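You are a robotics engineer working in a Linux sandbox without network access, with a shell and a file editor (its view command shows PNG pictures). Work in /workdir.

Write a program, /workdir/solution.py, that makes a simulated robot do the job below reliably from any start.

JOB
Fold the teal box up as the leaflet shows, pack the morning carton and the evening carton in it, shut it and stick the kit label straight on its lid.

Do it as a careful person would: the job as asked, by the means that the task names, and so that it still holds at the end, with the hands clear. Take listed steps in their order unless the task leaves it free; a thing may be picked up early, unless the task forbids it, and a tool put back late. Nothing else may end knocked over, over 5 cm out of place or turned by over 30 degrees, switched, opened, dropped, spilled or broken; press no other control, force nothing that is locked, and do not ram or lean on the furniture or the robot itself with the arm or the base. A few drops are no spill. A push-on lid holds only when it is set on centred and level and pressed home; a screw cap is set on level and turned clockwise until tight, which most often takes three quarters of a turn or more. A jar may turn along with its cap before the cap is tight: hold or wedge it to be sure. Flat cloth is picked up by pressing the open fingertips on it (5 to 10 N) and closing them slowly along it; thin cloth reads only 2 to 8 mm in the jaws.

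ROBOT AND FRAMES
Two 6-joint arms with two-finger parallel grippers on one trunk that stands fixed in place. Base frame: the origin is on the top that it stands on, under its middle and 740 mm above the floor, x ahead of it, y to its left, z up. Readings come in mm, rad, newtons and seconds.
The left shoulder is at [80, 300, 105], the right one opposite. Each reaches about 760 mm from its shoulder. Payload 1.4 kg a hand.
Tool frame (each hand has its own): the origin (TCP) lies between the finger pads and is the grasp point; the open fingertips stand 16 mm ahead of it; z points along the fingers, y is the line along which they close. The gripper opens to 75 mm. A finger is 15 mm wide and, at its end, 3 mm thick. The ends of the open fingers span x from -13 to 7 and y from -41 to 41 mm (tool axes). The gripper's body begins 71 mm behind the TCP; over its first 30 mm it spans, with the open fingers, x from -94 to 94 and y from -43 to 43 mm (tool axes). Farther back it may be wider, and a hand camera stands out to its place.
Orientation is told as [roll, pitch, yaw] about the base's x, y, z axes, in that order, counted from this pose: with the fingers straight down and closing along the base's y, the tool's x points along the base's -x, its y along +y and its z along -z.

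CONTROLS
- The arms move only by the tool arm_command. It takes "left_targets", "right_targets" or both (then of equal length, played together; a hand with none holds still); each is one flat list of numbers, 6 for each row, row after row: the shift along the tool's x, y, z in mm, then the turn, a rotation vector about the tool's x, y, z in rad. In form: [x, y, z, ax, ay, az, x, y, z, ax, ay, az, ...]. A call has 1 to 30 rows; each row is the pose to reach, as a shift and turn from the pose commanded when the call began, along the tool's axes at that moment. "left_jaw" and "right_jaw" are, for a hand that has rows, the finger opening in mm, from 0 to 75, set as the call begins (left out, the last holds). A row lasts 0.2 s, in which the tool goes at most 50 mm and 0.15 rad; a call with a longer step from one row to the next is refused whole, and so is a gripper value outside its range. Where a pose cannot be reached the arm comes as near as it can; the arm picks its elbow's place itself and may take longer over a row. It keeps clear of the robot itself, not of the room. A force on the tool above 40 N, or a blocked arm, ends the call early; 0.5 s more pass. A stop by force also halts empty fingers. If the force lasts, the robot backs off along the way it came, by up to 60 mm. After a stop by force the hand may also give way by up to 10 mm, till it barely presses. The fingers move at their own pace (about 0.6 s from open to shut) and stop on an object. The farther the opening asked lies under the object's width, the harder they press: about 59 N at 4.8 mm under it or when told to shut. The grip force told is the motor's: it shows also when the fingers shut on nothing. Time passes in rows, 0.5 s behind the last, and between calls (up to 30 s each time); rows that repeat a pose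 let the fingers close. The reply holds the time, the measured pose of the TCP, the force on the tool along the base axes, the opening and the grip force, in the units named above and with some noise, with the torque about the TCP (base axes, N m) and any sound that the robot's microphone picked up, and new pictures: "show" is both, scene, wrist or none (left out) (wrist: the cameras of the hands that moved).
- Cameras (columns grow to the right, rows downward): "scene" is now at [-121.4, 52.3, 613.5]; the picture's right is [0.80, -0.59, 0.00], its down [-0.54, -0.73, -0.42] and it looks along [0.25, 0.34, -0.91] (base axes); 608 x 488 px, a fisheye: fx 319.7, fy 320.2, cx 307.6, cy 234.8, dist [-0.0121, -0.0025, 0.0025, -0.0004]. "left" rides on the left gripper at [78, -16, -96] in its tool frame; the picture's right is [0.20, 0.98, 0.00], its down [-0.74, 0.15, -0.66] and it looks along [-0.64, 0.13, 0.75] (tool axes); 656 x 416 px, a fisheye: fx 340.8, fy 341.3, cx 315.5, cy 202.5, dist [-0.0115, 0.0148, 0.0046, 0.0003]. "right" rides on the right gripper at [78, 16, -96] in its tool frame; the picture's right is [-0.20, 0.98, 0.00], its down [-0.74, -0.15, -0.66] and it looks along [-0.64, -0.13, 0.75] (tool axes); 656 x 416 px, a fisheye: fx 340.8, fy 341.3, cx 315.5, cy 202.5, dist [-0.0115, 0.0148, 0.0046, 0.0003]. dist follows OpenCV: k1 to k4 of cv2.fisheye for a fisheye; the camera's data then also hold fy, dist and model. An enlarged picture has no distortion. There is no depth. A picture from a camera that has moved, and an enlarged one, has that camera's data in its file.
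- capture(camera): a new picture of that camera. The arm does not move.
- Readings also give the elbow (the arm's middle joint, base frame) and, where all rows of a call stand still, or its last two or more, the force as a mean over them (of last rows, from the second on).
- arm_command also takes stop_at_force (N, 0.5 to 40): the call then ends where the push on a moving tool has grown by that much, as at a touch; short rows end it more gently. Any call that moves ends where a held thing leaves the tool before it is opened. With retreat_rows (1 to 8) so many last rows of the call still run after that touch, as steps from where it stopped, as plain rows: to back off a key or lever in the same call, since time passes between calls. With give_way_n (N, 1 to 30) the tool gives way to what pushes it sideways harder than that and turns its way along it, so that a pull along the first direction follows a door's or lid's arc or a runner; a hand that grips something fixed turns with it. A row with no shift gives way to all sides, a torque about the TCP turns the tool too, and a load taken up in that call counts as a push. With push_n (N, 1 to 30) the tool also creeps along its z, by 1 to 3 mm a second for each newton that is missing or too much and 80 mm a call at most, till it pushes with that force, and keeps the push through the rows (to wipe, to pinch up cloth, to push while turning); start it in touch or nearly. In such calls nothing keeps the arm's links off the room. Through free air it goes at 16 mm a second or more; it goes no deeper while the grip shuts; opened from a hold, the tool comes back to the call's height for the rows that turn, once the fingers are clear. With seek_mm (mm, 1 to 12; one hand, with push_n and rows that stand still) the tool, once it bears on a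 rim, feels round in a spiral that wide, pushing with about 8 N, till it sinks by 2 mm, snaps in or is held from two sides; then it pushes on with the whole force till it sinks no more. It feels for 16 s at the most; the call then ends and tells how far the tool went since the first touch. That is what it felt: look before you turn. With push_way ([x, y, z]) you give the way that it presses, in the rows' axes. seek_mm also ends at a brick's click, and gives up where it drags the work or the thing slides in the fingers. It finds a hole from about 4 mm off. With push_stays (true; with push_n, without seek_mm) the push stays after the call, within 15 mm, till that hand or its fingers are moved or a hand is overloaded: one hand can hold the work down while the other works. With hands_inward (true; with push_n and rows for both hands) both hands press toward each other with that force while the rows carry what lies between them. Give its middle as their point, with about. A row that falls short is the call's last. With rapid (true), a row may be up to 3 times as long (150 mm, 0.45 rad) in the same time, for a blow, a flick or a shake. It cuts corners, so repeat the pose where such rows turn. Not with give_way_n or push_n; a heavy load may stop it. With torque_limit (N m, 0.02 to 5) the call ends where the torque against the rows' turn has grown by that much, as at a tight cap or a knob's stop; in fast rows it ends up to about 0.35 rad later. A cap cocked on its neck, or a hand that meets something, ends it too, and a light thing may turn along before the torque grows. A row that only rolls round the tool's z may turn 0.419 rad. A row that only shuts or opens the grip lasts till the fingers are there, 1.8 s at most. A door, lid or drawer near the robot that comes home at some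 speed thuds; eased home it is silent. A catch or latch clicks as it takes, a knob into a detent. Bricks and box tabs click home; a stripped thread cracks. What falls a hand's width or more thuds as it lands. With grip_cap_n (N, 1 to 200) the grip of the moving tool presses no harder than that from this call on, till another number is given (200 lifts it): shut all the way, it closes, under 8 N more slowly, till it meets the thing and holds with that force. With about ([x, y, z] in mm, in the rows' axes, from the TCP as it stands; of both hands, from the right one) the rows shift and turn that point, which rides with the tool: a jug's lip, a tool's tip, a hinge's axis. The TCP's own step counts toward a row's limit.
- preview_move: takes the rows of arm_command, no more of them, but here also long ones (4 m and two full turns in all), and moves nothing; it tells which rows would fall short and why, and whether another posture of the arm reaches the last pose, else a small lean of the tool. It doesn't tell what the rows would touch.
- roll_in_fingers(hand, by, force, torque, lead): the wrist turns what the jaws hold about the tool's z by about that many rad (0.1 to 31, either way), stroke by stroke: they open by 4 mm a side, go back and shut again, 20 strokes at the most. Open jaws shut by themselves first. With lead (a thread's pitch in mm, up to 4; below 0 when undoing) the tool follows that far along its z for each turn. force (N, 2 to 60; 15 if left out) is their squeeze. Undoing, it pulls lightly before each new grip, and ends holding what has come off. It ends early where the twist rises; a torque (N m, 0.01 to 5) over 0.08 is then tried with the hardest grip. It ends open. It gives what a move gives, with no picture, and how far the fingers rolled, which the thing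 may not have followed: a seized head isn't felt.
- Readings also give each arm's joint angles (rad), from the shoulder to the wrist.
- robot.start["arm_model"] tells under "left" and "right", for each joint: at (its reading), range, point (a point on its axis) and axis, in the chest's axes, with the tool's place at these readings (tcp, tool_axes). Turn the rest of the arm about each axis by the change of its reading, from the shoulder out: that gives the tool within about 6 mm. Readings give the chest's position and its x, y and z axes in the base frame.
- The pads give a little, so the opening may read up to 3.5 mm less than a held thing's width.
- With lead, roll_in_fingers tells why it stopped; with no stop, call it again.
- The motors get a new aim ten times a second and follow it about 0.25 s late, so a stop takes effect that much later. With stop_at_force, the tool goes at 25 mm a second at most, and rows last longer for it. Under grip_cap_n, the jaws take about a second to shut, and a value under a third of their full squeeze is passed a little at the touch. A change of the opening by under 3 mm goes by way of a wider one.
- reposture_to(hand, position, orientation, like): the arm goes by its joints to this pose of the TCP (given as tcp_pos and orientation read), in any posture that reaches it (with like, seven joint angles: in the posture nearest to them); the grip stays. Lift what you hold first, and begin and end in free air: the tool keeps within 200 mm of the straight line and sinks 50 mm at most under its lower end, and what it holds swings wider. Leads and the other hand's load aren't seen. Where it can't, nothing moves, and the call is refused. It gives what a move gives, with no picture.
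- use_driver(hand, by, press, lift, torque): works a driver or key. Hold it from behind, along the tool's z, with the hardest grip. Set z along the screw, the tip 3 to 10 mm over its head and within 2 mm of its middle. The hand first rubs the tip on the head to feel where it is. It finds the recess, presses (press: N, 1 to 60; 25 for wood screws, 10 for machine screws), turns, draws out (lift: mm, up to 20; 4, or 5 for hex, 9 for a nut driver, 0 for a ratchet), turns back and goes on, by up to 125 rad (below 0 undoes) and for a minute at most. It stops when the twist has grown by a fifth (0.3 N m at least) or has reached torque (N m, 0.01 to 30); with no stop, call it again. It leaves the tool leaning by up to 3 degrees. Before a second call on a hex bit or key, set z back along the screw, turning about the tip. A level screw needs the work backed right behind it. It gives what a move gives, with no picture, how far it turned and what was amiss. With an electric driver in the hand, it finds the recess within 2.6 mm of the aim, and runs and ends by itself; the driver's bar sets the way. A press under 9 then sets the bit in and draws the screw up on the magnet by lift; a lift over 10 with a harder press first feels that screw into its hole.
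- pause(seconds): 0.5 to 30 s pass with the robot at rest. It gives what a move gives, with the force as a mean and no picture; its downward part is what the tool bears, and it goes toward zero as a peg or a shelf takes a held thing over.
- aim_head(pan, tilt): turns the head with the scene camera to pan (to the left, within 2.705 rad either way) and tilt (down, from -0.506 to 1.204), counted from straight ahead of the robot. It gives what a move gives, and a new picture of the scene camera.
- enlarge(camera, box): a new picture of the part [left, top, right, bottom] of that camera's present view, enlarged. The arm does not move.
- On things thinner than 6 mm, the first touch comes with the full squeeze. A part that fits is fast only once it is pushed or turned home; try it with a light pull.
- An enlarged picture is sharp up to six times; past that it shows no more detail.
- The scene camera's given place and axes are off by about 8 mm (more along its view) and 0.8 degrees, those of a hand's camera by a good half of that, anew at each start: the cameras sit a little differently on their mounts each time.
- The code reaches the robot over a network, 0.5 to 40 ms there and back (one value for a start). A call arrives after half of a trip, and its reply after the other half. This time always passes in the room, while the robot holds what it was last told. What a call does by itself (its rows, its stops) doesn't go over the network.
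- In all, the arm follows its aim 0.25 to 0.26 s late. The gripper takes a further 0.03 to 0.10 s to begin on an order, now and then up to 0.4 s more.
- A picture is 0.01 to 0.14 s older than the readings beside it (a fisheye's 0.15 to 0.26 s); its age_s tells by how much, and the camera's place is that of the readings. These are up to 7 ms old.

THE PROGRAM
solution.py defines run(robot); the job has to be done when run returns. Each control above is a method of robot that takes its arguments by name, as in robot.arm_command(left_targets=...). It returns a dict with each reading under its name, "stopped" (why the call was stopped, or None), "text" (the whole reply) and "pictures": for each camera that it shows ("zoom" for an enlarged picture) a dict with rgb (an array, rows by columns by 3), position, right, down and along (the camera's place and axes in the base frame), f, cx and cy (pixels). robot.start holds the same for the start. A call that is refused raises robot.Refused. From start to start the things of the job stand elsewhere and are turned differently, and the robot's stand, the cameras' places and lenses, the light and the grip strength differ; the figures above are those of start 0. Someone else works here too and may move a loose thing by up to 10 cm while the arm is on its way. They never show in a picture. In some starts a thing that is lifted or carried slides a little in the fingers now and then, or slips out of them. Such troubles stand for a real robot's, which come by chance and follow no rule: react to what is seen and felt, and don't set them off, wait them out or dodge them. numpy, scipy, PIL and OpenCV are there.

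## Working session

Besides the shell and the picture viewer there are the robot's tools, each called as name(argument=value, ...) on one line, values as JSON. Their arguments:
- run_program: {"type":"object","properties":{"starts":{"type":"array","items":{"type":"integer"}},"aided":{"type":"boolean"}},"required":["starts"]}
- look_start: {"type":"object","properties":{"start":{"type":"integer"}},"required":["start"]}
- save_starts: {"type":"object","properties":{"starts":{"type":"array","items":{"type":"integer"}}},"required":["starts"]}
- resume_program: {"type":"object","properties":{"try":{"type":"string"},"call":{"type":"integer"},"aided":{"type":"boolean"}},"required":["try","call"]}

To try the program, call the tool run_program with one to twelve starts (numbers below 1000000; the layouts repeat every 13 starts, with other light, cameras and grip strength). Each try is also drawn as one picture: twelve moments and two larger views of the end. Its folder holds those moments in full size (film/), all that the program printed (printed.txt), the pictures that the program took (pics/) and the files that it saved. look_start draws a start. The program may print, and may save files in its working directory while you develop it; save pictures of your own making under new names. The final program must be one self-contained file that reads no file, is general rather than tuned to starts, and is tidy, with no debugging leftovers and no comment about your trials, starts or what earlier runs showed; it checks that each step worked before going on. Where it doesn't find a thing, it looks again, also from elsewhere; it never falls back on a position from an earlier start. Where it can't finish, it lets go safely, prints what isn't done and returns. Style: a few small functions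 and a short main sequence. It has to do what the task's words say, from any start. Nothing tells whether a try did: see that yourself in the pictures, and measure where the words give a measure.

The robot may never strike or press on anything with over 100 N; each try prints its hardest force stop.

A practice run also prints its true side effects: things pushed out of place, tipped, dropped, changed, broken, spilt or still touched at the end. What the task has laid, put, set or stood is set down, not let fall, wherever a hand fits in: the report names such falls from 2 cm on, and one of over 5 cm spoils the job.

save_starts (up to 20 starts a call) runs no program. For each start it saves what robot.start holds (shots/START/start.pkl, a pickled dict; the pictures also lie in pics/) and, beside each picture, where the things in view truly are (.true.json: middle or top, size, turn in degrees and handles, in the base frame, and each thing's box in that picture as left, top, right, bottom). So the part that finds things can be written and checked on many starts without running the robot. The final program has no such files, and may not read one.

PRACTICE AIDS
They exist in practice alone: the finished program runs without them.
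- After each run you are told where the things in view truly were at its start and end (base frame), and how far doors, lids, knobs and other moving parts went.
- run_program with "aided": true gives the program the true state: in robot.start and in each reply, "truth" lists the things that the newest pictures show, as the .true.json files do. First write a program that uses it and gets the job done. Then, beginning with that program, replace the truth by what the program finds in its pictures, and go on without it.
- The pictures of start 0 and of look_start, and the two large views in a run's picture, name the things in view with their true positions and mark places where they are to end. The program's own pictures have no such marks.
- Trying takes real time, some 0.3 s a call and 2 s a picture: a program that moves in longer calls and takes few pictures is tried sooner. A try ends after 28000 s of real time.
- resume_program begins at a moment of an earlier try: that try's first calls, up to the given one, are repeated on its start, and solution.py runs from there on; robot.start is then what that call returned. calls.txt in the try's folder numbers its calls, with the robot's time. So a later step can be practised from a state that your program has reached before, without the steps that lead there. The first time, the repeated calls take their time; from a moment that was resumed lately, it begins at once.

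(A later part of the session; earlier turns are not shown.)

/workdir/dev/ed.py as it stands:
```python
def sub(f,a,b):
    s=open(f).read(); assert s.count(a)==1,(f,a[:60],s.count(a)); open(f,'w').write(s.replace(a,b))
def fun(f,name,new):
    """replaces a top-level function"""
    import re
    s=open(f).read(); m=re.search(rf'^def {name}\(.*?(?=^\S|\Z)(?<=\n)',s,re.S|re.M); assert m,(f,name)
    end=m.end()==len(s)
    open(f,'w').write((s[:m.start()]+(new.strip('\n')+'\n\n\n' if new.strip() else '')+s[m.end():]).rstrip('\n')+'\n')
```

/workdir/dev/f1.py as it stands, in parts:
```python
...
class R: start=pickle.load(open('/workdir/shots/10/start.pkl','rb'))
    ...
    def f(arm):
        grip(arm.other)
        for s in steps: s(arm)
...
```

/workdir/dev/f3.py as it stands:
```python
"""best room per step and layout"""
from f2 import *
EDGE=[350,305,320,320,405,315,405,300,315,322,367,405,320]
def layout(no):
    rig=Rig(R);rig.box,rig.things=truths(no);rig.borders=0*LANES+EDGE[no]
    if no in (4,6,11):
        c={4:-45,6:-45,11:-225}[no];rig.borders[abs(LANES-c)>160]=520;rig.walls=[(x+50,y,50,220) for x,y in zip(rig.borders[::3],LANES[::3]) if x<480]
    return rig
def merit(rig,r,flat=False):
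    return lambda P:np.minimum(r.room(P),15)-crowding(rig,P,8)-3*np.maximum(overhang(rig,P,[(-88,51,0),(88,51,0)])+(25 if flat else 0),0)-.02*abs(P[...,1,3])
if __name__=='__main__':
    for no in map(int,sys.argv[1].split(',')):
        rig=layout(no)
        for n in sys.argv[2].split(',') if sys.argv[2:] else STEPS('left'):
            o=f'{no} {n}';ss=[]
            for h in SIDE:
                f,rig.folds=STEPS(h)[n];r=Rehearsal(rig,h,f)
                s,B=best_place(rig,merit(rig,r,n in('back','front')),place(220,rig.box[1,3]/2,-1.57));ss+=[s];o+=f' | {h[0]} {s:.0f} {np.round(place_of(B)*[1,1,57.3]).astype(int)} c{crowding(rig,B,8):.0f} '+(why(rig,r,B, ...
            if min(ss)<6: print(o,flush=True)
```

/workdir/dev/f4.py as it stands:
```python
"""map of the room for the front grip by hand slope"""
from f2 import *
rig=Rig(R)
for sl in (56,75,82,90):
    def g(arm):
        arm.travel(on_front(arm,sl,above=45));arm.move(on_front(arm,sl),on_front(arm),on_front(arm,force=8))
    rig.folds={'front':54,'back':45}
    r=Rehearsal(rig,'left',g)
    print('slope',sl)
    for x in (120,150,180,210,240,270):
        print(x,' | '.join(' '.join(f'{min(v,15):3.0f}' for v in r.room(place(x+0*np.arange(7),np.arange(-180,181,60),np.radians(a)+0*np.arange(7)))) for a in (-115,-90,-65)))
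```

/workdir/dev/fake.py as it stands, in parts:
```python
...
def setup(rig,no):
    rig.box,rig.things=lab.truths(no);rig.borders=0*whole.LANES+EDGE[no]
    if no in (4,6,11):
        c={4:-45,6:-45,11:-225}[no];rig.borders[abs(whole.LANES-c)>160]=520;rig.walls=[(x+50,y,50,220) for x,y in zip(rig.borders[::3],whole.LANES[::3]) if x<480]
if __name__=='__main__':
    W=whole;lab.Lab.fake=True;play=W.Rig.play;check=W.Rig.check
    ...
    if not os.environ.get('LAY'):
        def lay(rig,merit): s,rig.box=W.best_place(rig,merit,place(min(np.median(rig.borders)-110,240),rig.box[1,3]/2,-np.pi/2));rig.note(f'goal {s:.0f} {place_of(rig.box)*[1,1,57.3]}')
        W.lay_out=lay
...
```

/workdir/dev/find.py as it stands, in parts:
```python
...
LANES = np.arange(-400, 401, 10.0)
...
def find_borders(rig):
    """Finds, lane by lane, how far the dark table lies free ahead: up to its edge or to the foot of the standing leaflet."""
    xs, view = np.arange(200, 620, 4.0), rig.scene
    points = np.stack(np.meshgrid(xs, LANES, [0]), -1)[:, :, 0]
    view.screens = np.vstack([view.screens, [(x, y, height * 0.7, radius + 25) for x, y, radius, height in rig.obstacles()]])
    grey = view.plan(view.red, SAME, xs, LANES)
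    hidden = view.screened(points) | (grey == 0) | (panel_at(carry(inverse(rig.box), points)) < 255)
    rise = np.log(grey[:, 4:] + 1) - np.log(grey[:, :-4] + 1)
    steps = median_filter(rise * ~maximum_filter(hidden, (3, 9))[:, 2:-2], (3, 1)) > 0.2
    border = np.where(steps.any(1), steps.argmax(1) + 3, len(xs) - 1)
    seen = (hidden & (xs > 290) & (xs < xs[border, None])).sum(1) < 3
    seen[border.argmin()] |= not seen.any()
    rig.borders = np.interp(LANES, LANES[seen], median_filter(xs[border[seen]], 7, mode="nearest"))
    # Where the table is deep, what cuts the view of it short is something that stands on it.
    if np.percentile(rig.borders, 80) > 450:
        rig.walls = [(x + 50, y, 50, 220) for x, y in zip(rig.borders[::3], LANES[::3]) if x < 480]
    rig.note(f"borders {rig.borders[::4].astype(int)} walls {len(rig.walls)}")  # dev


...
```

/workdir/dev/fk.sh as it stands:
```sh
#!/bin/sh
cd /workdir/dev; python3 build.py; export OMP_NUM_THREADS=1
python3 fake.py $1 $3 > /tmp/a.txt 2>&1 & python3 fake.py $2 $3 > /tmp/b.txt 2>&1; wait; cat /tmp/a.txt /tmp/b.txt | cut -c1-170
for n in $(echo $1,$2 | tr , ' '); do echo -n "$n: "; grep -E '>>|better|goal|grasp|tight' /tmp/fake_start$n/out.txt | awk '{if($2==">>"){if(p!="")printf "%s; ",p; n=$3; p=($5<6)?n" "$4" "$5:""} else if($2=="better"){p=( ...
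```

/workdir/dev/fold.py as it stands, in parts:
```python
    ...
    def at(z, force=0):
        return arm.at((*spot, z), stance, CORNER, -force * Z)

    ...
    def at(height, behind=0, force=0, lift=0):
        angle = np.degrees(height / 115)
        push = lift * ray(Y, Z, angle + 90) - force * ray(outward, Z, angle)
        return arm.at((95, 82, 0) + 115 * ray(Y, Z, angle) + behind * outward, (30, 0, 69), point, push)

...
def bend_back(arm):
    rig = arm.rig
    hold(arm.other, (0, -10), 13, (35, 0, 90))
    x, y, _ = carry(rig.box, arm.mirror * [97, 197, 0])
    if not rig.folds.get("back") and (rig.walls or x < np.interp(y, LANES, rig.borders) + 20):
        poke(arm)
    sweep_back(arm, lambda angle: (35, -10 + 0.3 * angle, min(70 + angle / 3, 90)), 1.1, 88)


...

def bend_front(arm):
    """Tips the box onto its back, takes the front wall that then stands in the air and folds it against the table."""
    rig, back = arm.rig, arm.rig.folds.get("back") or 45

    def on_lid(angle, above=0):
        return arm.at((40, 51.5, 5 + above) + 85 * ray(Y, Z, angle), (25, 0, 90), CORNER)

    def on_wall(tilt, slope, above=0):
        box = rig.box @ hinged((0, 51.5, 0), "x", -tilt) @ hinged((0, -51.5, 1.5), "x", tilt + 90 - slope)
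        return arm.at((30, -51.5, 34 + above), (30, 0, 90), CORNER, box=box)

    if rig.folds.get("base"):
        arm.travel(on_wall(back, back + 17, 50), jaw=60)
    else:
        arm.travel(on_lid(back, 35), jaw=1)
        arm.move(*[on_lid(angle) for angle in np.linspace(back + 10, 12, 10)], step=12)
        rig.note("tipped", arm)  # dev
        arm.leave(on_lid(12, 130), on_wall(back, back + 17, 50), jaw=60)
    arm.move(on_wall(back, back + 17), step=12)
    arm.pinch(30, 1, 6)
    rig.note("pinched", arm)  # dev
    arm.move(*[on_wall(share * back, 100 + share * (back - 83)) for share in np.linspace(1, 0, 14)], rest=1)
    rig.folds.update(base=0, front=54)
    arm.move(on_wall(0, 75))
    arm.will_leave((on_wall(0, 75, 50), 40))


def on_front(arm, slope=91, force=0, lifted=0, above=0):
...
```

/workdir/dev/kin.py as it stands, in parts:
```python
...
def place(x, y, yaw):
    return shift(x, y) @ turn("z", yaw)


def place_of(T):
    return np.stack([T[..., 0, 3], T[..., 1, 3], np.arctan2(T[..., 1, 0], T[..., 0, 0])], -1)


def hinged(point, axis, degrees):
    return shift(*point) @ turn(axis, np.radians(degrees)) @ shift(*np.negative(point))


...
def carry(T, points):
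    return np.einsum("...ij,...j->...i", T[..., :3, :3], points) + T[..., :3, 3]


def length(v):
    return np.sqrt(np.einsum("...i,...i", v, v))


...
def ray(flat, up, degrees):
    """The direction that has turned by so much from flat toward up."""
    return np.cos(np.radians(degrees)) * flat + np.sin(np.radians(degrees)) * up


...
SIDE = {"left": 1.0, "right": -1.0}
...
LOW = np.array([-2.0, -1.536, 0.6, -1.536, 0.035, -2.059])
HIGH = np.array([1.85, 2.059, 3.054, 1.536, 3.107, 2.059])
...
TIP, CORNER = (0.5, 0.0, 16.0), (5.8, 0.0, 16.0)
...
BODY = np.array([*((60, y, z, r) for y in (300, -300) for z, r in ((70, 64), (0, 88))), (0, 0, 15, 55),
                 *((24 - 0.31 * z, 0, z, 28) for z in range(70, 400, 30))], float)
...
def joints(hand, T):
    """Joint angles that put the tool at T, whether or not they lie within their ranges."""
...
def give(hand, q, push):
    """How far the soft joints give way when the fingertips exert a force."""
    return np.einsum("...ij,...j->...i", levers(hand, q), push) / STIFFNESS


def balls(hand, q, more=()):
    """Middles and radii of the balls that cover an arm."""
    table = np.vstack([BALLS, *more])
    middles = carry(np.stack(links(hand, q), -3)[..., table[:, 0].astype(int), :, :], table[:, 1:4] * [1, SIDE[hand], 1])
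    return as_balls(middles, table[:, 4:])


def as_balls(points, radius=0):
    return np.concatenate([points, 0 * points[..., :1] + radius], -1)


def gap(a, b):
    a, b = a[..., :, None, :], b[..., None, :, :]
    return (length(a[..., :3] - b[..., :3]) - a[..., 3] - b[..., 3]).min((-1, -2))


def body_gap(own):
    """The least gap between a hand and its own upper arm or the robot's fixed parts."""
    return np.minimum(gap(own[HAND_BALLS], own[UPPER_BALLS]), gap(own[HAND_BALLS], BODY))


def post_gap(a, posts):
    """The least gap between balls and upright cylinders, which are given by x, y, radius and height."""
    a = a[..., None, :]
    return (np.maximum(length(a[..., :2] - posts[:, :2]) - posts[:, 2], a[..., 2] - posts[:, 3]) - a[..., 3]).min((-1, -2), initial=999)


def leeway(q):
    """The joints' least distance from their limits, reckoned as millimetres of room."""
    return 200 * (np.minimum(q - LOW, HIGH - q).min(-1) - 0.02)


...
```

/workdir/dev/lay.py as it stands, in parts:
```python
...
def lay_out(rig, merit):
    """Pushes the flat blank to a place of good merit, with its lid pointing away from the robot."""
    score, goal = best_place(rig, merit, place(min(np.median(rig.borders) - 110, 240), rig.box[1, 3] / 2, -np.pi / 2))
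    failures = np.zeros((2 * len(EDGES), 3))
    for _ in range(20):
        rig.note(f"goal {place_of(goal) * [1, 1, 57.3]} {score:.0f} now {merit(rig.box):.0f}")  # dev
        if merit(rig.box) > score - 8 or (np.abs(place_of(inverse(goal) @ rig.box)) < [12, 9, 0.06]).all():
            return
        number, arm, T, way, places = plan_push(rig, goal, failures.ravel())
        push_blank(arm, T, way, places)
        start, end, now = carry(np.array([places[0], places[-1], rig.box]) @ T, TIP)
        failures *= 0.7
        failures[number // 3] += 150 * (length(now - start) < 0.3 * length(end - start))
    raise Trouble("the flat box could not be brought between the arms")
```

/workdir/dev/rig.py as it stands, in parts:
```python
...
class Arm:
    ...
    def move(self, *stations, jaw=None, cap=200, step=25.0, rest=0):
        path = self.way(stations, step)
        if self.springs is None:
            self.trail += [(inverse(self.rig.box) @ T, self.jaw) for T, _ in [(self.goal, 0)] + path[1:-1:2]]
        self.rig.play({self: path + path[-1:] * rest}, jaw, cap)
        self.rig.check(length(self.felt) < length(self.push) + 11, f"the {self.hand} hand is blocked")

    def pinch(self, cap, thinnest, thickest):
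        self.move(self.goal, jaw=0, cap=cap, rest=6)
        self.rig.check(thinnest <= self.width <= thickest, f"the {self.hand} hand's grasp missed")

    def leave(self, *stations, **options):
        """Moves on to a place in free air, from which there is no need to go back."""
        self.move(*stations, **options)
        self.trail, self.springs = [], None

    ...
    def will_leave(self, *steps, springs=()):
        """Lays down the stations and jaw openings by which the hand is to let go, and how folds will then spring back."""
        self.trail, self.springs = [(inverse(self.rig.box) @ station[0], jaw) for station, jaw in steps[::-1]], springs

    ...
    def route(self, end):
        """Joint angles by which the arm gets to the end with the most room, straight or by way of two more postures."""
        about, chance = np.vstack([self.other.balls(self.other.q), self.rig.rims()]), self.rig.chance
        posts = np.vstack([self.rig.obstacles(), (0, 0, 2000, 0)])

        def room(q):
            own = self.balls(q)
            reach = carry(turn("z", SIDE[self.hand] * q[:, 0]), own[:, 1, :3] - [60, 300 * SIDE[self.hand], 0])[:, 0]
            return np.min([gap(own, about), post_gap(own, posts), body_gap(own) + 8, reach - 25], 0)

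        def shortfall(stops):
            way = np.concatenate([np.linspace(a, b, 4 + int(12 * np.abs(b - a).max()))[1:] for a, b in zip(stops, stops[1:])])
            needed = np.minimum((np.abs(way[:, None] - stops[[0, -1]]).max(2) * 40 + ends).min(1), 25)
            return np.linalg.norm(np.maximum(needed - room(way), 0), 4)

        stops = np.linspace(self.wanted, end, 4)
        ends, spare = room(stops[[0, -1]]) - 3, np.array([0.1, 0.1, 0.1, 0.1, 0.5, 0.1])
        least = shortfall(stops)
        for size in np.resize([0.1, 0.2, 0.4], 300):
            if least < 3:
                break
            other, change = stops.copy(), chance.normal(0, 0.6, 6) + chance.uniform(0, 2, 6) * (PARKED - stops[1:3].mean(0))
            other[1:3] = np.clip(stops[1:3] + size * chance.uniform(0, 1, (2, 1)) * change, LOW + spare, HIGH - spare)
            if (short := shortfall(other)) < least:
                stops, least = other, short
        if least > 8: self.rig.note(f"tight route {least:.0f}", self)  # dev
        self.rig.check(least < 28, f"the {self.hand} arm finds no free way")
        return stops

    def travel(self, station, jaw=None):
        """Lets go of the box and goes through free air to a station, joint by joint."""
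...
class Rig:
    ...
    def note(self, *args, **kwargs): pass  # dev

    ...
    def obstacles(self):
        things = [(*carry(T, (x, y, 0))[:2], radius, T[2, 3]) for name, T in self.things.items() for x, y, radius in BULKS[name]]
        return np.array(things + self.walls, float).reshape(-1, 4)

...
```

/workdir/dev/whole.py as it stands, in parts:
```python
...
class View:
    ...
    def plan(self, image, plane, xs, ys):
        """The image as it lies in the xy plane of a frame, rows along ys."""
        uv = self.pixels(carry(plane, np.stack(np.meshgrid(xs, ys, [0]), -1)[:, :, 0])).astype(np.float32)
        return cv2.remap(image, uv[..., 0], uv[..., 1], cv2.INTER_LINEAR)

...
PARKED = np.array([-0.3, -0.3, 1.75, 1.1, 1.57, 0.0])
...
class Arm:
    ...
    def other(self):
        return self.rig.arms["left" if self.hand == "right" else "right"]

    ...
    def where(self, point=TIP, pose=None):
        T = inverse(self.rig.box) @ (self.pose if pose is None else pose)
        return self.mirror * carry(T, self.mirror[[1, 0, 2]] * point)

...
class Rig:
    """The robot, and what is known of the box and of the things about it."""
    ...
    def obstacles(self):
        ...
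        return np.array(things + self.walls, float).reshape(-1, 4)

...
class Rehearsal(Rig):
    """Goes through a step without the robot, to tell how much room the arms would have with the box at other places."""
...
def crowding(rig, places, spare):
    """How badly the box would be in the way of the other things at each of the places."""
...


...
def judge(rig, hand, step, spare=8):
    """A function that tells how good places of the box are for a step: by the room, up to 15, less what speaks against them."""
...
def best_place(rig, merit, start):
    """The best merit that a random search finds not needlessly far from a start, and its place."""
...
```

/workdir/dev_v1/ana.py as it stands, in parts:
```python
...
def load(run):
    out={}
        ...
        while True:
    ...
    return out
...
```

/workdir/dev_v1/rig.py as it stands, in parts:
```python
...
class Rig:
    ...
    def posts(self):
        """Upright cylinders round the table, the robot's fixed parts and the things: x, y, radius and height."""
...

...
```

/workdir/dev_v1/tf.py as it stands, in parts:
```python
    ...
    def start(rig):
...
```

View /workdir/pics/m.png

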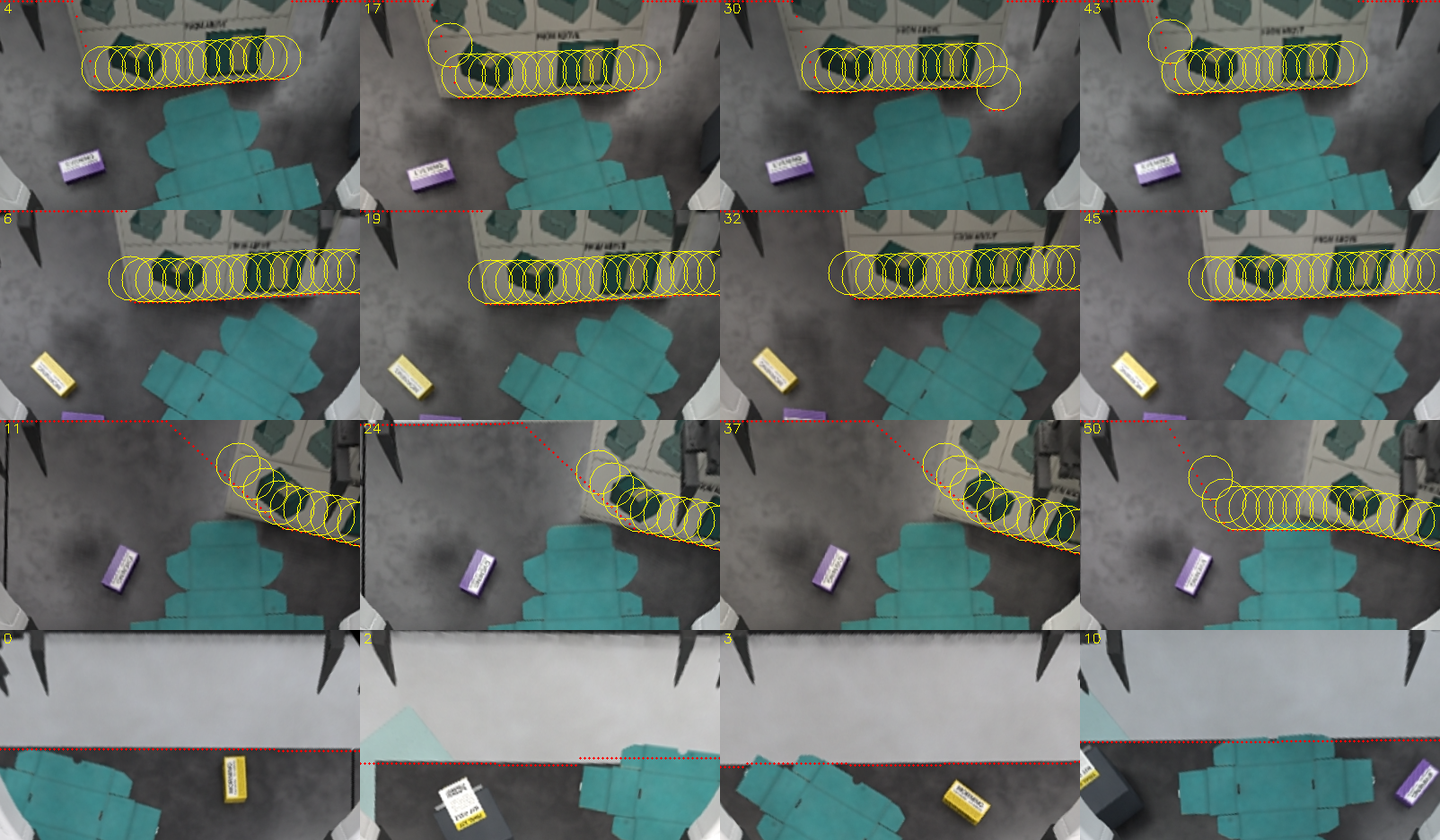

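```bash
cd /workdir/dev; python3 - <<'E'
from ed import *
sub('find.py','grey = view.plan(view.red,','grey = view.plan(view.green,')
sub('find.py','''    rig.borders = np.interp(LANES, LANES[seen], median_filter(xs[border[seen]], 7, mode="nearest"))
''','''    rig.borders = median_filter(np.minimum(xs[border], np.interp(LANES, LANES[seen], median_filter(xs[border[seen]], 7))), 5)
''')
sub('find.py','''        rig.walls = [(x + 50, y, 50, 220) for x, y in zip(rig.borders[::3], LANES[::3]) if x < 480]
''','''        rig.walls = [(x + back, y, 50, top) for x, y in zip(rig.borders[::4], LANES[::4]) if x < 480 for back, top in ((48, 70), (85, 265))]
''')
sub('fake.py','''        c={4:-45,6:-45,11:-225}[no];rig.borders[abs(whole.LANES-c)>160]=520;rig.walls=[(x+50,y,50,220) for x,y in zip(rig.borders[::3],whole.LANES[::3]) if x<480]
''','''        L=whole.LANES;c,x,k={4:(-7,406,-.05),6:(-100,410,-.035),11:(-292,360,.23)}[no];rig.borders=np.where(abs(L-c)>208,616,x+k*(L-c));rig.walls=[(x+b,y,50,t) for x,y in zip(rig.borders[::4],L[::4]) if x<480 for b,t in ((48,70),(85,265))]
''')
sub('lay.py','place(min(np.median(rig.borders) - 110, 240), rig.box[1, 3] / 2, -np.pi / 2)','rig.box if rig.walls else place(np.median(rig.borders) - 110, rig.box[1, 3] / 2, -np.pi / 2)')
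sub('fake.py','place(min(np.median(rig.borders)-110,240),rig.box[1,3]/2,-np.pi/2)','rig.box if rig.walls else place(np.median(rig.borders)-110,rig.box[1,3]/2,-np.pi/2)')
E
LAY=1 sh fk.sh 4,6 11 fold_ears; grep -h "goal\|>>\|better\|pushed" /tmp/fake_start{4,6,11}/out.txt | cut -c1-70
```

```text
4 calls 67 time 192 box [181.3 -68.4  -1.1]
6 calls 63 time 169 box [160.5 -20.7  -1.9]
11 [45] >> raise_back right -36: Lcam/pole -6.3
11 [50] gripped: Rf+3/Rupper 3, Rf+4/Rupper 3.6
11 [52] slid [ 184.1 -100.1 -133.5]: Rcam/Rupper -26, Rcam/footR -20, Rsta/Rupper -17, Rsta/footR -0
11 calls 76 time 221 box [ 175.1 -148.9   -1.4]
4: 
6: bend_back right 1; 
11: bend_front left -6; raise_back left 1
[4] goal [155.1 -87.5 -45.9] 7 now -25  
[6] pushed 16 [131.3 -74.2 -50.1] r:(-43.7 246.2 3.2) e(0.9 0.1 0.2) F
[8] goal [155.1 -87.5 -45.9] 7 now -2  
[10] pushed 3 [138.4 -88.8 -49.7] l:(119.4 69.7 3.0) e(1.0 0.2 0.1) F(
[12] goal [155.1 -87.5 -45.9] 7 now -10  
[14] pushed 3 [150.8 -80.7 -48.3] r:(29.2 -98.6 2.0) e(-0.1 -0.9 0.3) 
[16] goal [155.1 -87.5 -45.9] 7 now 6  
[16] >> bend_back left 8  
[36] >> bend_front right 15  
[45] >> raise_back left -26  
[45] better left 14 [181.3 -68.4 -65.8]  
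[4] goal [ 141.6  -11.2 -116.4] 13 now -24  
[6] pushed 14 [ 132.9  -34.3 -111.1] r:(35.0 127.7 2.0) e(0.8 0.3 0.4)
[8] goal [ 141.6  -11.2 -116.4] 13 now -5  
[10] pushed 4 [ 142.2  -20.1 -115.6] r:(109.6 -78.7 0.4) e(1.0 0.2 0.1
[12] goal [ 141.6  -11.2 -116.4] 13 now 1  
[12] >> bend_back right 1  
[32] >> bend_front left 14  
[41] >> raise_back right -15  
[41] better right 15 [ 160.5  -20.7 -111.7]  
[4] goal [ 171.3 -104.2  -53.1] -6 now -69  
[6] pushed 16 [129.7 -81.2 -63.1] l:(37.6 241.6 2.3) e(-0.9 0.2 0.5) F
[8] goal [ 171.3 -104.2  -53.1] -6 now -16  
[10] pushed 6 [ 148.2 -116.3  -59.9] l:(174.8 12.9 3.0) e(0.8 0.1 0.2)
[12] goal [ 171.3 -104.2  -53.1] -6 now -31  
[14] pushed 6 [ 161.8 -114.2  -52. ] r:(199.7 -11.9 0.6) e(-0.1 -1.0 0
[16] goal [ 171.3 -104.2  -53.1] -6 now -14  
[16] >> bend_back left 6  
[36] >> bend_front left -6  
[45] >> raise_back right -36  
[45] better left 1 [ 175.1 -148.9  -78.4]  
```

```bash
cd /workdir/dev; cat > why.py <<'E'
"""why.py LAYOUT steps [x,y,yaw ...]: what limits the steps at these places, or at their best places"""
import sys,inspect
from lab import *
import fake
class R: start=pickle.load(open('/workdir/shots/10/start.pkl','rb'))
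EARS={f'{s} {w} ear':88 for s in SIDE for w in ('front','back')}
def sh(h): return {f'{h} {p}':90 for p in ('outer','top','inner')}
def STEPS(h):
    o='left' if h=='right' else 'right';T={'front':85,'back':85,**EARS,**sh(h),**sh(o)};W={**T,'left wing':88,'right wing':88};E={'back':67,'front':64,**EARS};S={'back':85,'front':85,**EARS,**sh(o)}
    return {'back':(bend_back,{}),'front':(bend_front,{'back':42}),'grip':(grip_front,{'back':42,'front':50}),'back2':(raise_back,{'back':42,'front':54}),
    'fear':(fold_front_ear,{'back':75,'front':64}),'bear':(fold_back_ear,{'back':70,'front':64}),'raise':(raise_side,E),'side1':(close_first_side,{**E,h+' outer':48}),
    'raise2':(raise_side,S),'side2':(close_second_side,{**S,h+' outer':48}),'wing':(fold_wing,T),'tuck':(fold_tuck,W),'shut':(shut_lid,{**W,'tuck':57})}
_play=Rehearsal.play
def play(self,paths,jaw=None,cap=200):
    n=len(self.moments);_play(self,paths,jaw,cap)
    fr=[f for f in inspect.stack(0) if f.function not in ('play','move','travel','leave','rise','release','park','pinch','follow')][0]
    src=open(fr.filename).read().split('\n');d=max(i for i in range(fr.lineno) if src[i].startswith('def '))
    self.__dict__.setdefault('tags',[]).extend([f'{fr.function}+{fr.lineno-d-1}']*(len(self.moments)-n))
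Rehearsal.play=play
def why(rig,r,B,k=3):
    bad={}
    for m,tag in zip(r.moments,r.tags):
        bs=[]
        for h,(T,push,jaw) in m.items():
            q=joints(h,B@T);qq=rig.arms[h].joints(B@T);led=qq+give(h,qq,B[:3,:3]@push);j=np.minimum(qq-LOW,HIGH-qq).argmin();b=balls(h,q)
            tips=np.vstack([b[:10],as_balls(carry(B@T,[(0,s*jaw/2,16) for s in (1,-1)]))]);O=rig.obstacles();g=[post_gap(tips,o[None]) for o in O]
            for key,v in [(f'J{j+1}{"-+"[int(qq[j]>(LOW+HIGH)[j]/2)]}',leeway(qq)),('led',leeway(led)+12),('pole' if gap(b[:10],BODY[4:])==body_gap(b) else 'body',min(body_gap(balls(h,qq)),body_gap(balls(h,led)))),('table',(b[1:10,2]-b[1:10,3]).min()+8),(f'thing{O[np.argmin(g),3]:.0f}',min(g)),('parked',gap(b[:10],balls(rig.arms[h].other.hand,PARKED)[14:]))]:
                if v<bad.get(h[0]+key,(999,))[0]: bad[h[0]+key]=v,tag
            bs.append(balls(h,np.stack([q,led]))[:,:13])
        if len(bs)==2 and (v:=gap(*bs).min())<bad.get('arms',(999,))[0]: bad['arms']=v,tag
    c=crowding(rig,B,8)
    return (f'c{c:.0f} ' if c else '')+'; '.join(f'{n} {v:.0f} {t}' for n,(v,t) in sorted(bad.items(),key=lambda x:x[1])[:k] if v<10)
if __name__=='__main__':
  for no in map(int,sys.argv[1].split(',')):
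    rig=Rig(R);fake.setup(rig,no)
    for n in STEPS('left') if sys.argv[2]=='all' else sys.argv[2].split(','):
        for h in SIDE:
            f,rig.folds=STEPS(h)[n];r=Rehearsal(rig,h,f)
            for p in sys.argv[3:]:
                x,y,a=eval(p);print(no,n,h[0],p,why(rig,r,place(x,y,np.radians(a))))
            if not sys.argv[3:]:
                s,B=best_place(rig,judge(rig,h,f),place(220,rig.box[1,3]/2,-1.57))
                if s<7: print(no,n,h[0],f'{s:.0f}',np.round(place_of(B)*[1,1,57.3]).astype(int),why(rig,r,B),flush=True)
E
mkdir -p old3; mv f1.py f2.py f3.py f4.py p?.py old3/; python3 why.py 11 back,front,grip 128,-96,-88 140,-40,-90; python3 why.py 4 back,front,grip 133,-89,-75 135,-60,-90;  python3 why.py 6 back,front,grip 149,-120,-121
```

```text
11 back l 128,-96,-88 c37 rbody -32 hold+7
11 back l 140,-40,-90 c31 rbody 7 hold+7
11 back r 128,-96,-88 c37 rthing265 -80 sweep_back+11
11 back r 140,-40,-90 c31 rthing265 -65 sweep_back+11
11 front l 128,-96,-88 lpole -23 bend_front+17; lJ1+ -5 bend_front+17; lled 7 bend_front+17
11 front l 140,-40,-90 lpole -20 bend_front+17; lJ1+ -8 bend_front+17; lled 4 bend_front+17
11 front r 128,-96,-88 rJ1+ -76 bend_front+17; rled -64 bend_front+17; rbody -38 bend_front+23
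11 front r 140,-40,-90 rJ1+ -32 bend_front+17; rled -20 bend_front+17; rpole 3 bend_front+17
11 grip l 128,-96,-88 lpole -32 grip_front+7
11 grip l 140,-40,-90 lpole -5 grip_front+8
11 grip r 128,-96,-88 rbody -58 grip_front+13; rJ1+ -14 grip_front+6; rled -2 grip_front+6
11 grip r 140,-40,-90 rbody -36 grip_front+13
4 back l 133,-89,-75 rbody -6 hold+7
4 back l 135,-60,-90 c5 lthing265 -40 sweep_back+11; rbody -10 hold+7
4 back r 133,-89,-75 rthing265 -68 sweep_back+11; lpole 8 hold+7
4 back r 135,-60,-90 c5 rthing265 -37 sweep_back+11
4 front l 133,-89,-75 lpole -9 bend_front+17; lJ1+ -4 bend_front+17; lled 8 bend_front+17
4 front l 135,-60,-90 lpole -20 bend_front+23; lJ1+ -7 bend_front+17; lled 5 bend_front+17
4 front r 133,-89,-75 rJ1+ -65 bend_front+17; rled -53 bend_front+17; rbody -35 bend_front+23
4 front r 135,-60,-90 rJ1+ -45 bend_front+17; rled -33 bend_front+17; rbody -1 bend_front+23
4 grip l 133,-89,-75 lpole -25 grip_front+8
4 grip l 135,-60,-90 lpole -10 grip_front+8
4 grip r 133,-89,-75 rbody -48 grip_front+7
4 grip r 135,-60,-90 rbody -52 grip_front+13
6 back l 149,-120,-121 lJ3- -77 poke+9; lled -65 poke+9; lthing265 -49 sweep_back+12
6 back r 149,-120,-121 rbody -10 sweep_back+13; rthing75 -6 sweep_back+12
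6 front l 149,-120,-121 lJ3- -77 bend_front+17; lled -65 bend_front+17
6 front r 149,-120,-121 rJ1+ -33 bend_front+17; rled -21 bend_front+17; rpole -19 bend_front+17
6 grip l 149,-120,-121 
6 grip r 149,-120,-121 rJ1+ -33 grip_front+6; rled -21 grip_front+6; rbody -15 grip_front+12
```

```bash
cd /workdir/dev; python3 - <<'E'
from ed import *
fun('kin.py','post_gap','''
def post_gap(a, posts):
    """The least gap between balls and upright posts, which are given by x, y, radius, height and taper."""
    a = a[..., None, :]
    aside = length(a[..., :2] - posts[:, :2]) - posts[:, 2] + posts[:, 4] * a[..., 2]
    return (np.maximum(aside / np.hypot(1, posts[:, 4]), a[..., 2] - posts[:, 3]) - a[..., 3]).min((-1, -2), initial=999)
''')
sub('find.py','[(x + back, y, 50, top) for x, y in zip(rig.borders[::4], LANES[::4]) if x < 480 for back, top in ((48, 70), (85, 265))]','[(x + 135, y, 140, 265, 0.45) for x, y in zip(rig.borders[::4], LANES[::4]) if x < 480]')
sub('find.py','for x, y, radius, height in rig.obstacles()','for x, y, radius, height, _ in rig.obstacles()')
sub('fake.py','[(x+b,y,50,t) for x,y in zip(rig.borders[::4],L[::4]) if x<480 for b,t in ((48,70),(85,265))]','[(x+135,y,140,265,.45) for x,y in zip(rig.borders[::4],L[::4]) if x<480]')
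sub('rig.py','(0, 0, 2000, 0)','(0, 0, 2000, 0, 0)')
sub('rig.py','radius, T[2, 3]) for name','radius, T[2, 3], 0) for name')
sub('rig.py','.reshape(-1, 4)','.reshape(-1, 5)')
sub('fold.py','13, (35, 0, 90))','13, (20, 0, 90))')
fun('fold.py','bend_front','''
def bend_front(arm):
    """Tips the box onto its back, takes the front wall that then stands in the air and folds it against the table."""
    rig, back = arm.rig, arm.rig.folds.get("back") or 42

    def on_lid(angle, above=0):
        return arm.at((40, 51.5, 5 + above) + 85 * ray(Y, Z, angle), (25, 0, 90), CORNER)

    def on_wall(tilt, slope, before=0, above=0):
        box = rig.box @ hinged((0, 51.5, 0), "x", -tilt) @ hinged((0, -51.5, 1.5), "x", tilt + 90 - slope)
        return arm.at((30, -51.5 - before, 34 - before / 4 + above), (30, 0, 90), CORNER, box=box)

    if rig.folds.get("base"):
        arm.travel(on_wall(back, back + 35, 22, 45), jaw=60)
    else:
        arm.travel(on_lid(back, 35), jaw=1)
        arm.move(*[on_lid(angle) for angle in np.linspace(back + 10, 12, 10)], step=12)
        rig.note("tipped", arm)  # dev
        arm.leave(on_lid(12, 130), on_wall(back, back + 35, 22, 45), jaw=60)
    arm.move(on_wall(back, back + 35, 22), step=12)
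    arm.pinch(30, 1, 6)
    rig.note("pinched", arm)  # dev
    arm.move(*[on_wall(share * back, 102 + share * (back - 67), share * 22) for share in np.linspace(1, 0, 14)], rest=14)
    rig.folds.update(base=0, front=54)
    arm.move(on_wall(0, 85))
    arm.will_leave((on_wall(0, 85, 20, 10), 50), (on_wall(0, 85, 20, 50), 50))
''')
E
LAY=1 sh fk.sh 4,6 11 fold_ears; grep -h "goal\|>>\|better" /tmp/fake_start{4,6,11}/out.txt | cut -c1-70
```

```text
4 calls 69 time 210 box [191.7 -72.3  -1. ]
6 calls 63 time 174 box [157.3 -16.1  -1.9]
11 [47] >> raise_back right -94: Lf-3/pole -19, Lf-4/pole -19, Lf-2/pole -17, Lf-1/pole -12, Lpla/pole -10, Lf-0/polefoot -8.5, Lf-0/pole -8.1
11 [52] gripped: Lf-3/pole 2.5, Lf-4/pole 2.5, Lf-0/polefoot 3.1
11 calls 78 time 227 box [175.8 -62.6  -1.2]
4: tight23@[67]; 
6: bend_back left 4; 
11: tight9@[8]; bend_back left 5; bend_front left -4; 
[4] goal [155.1 -87.5 -45.9] 7 now -40  
[8] goal [155.1 -87.5 -45.9] 7 now -2  
[12] goal [155.1 -87.5 -45.9] 7 now -10  
[16] goal [155.1 -87.5 -45.9] 7 now 6  
[16] >> bend_back left 8  
[36] >> bend_front right 15  
[45] >> raise_back left -26  
[45] better right 14 [191.7 -72.3 -59.2]  
[4] goal [ 102.8  -26.2 -123.8] 3 now -25  
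[8] goal [ 102.8  -26.2 -123.8] 3 now -27  
[12] goal [ 102.8  -26.2 -123.8] 3 now 4  
[12] >> bend_back left 4  
[32] >> bend_front left 8  
[41] >> raise_back right -60  
[41] better right 14 [ 157.3  -16.1 -109.8]  
[4] goal [ 101.4  -64.9 -120.1] -2 now -106  
[8] goal [ 101.4  -64.9 -120.1] -2 now -18  
[14] goal [ 101.4  -64.9 -120.1] -2 now -37  
[18] goal [ 101.4  -64.9 -120.1] -2 now -4  
[18] >> bend_back left 5  
[38] >> bend_front left -4  
[47] >> raise_back right -94  
[47] better right 12 [175.8 -62.6 -68.7]  
```

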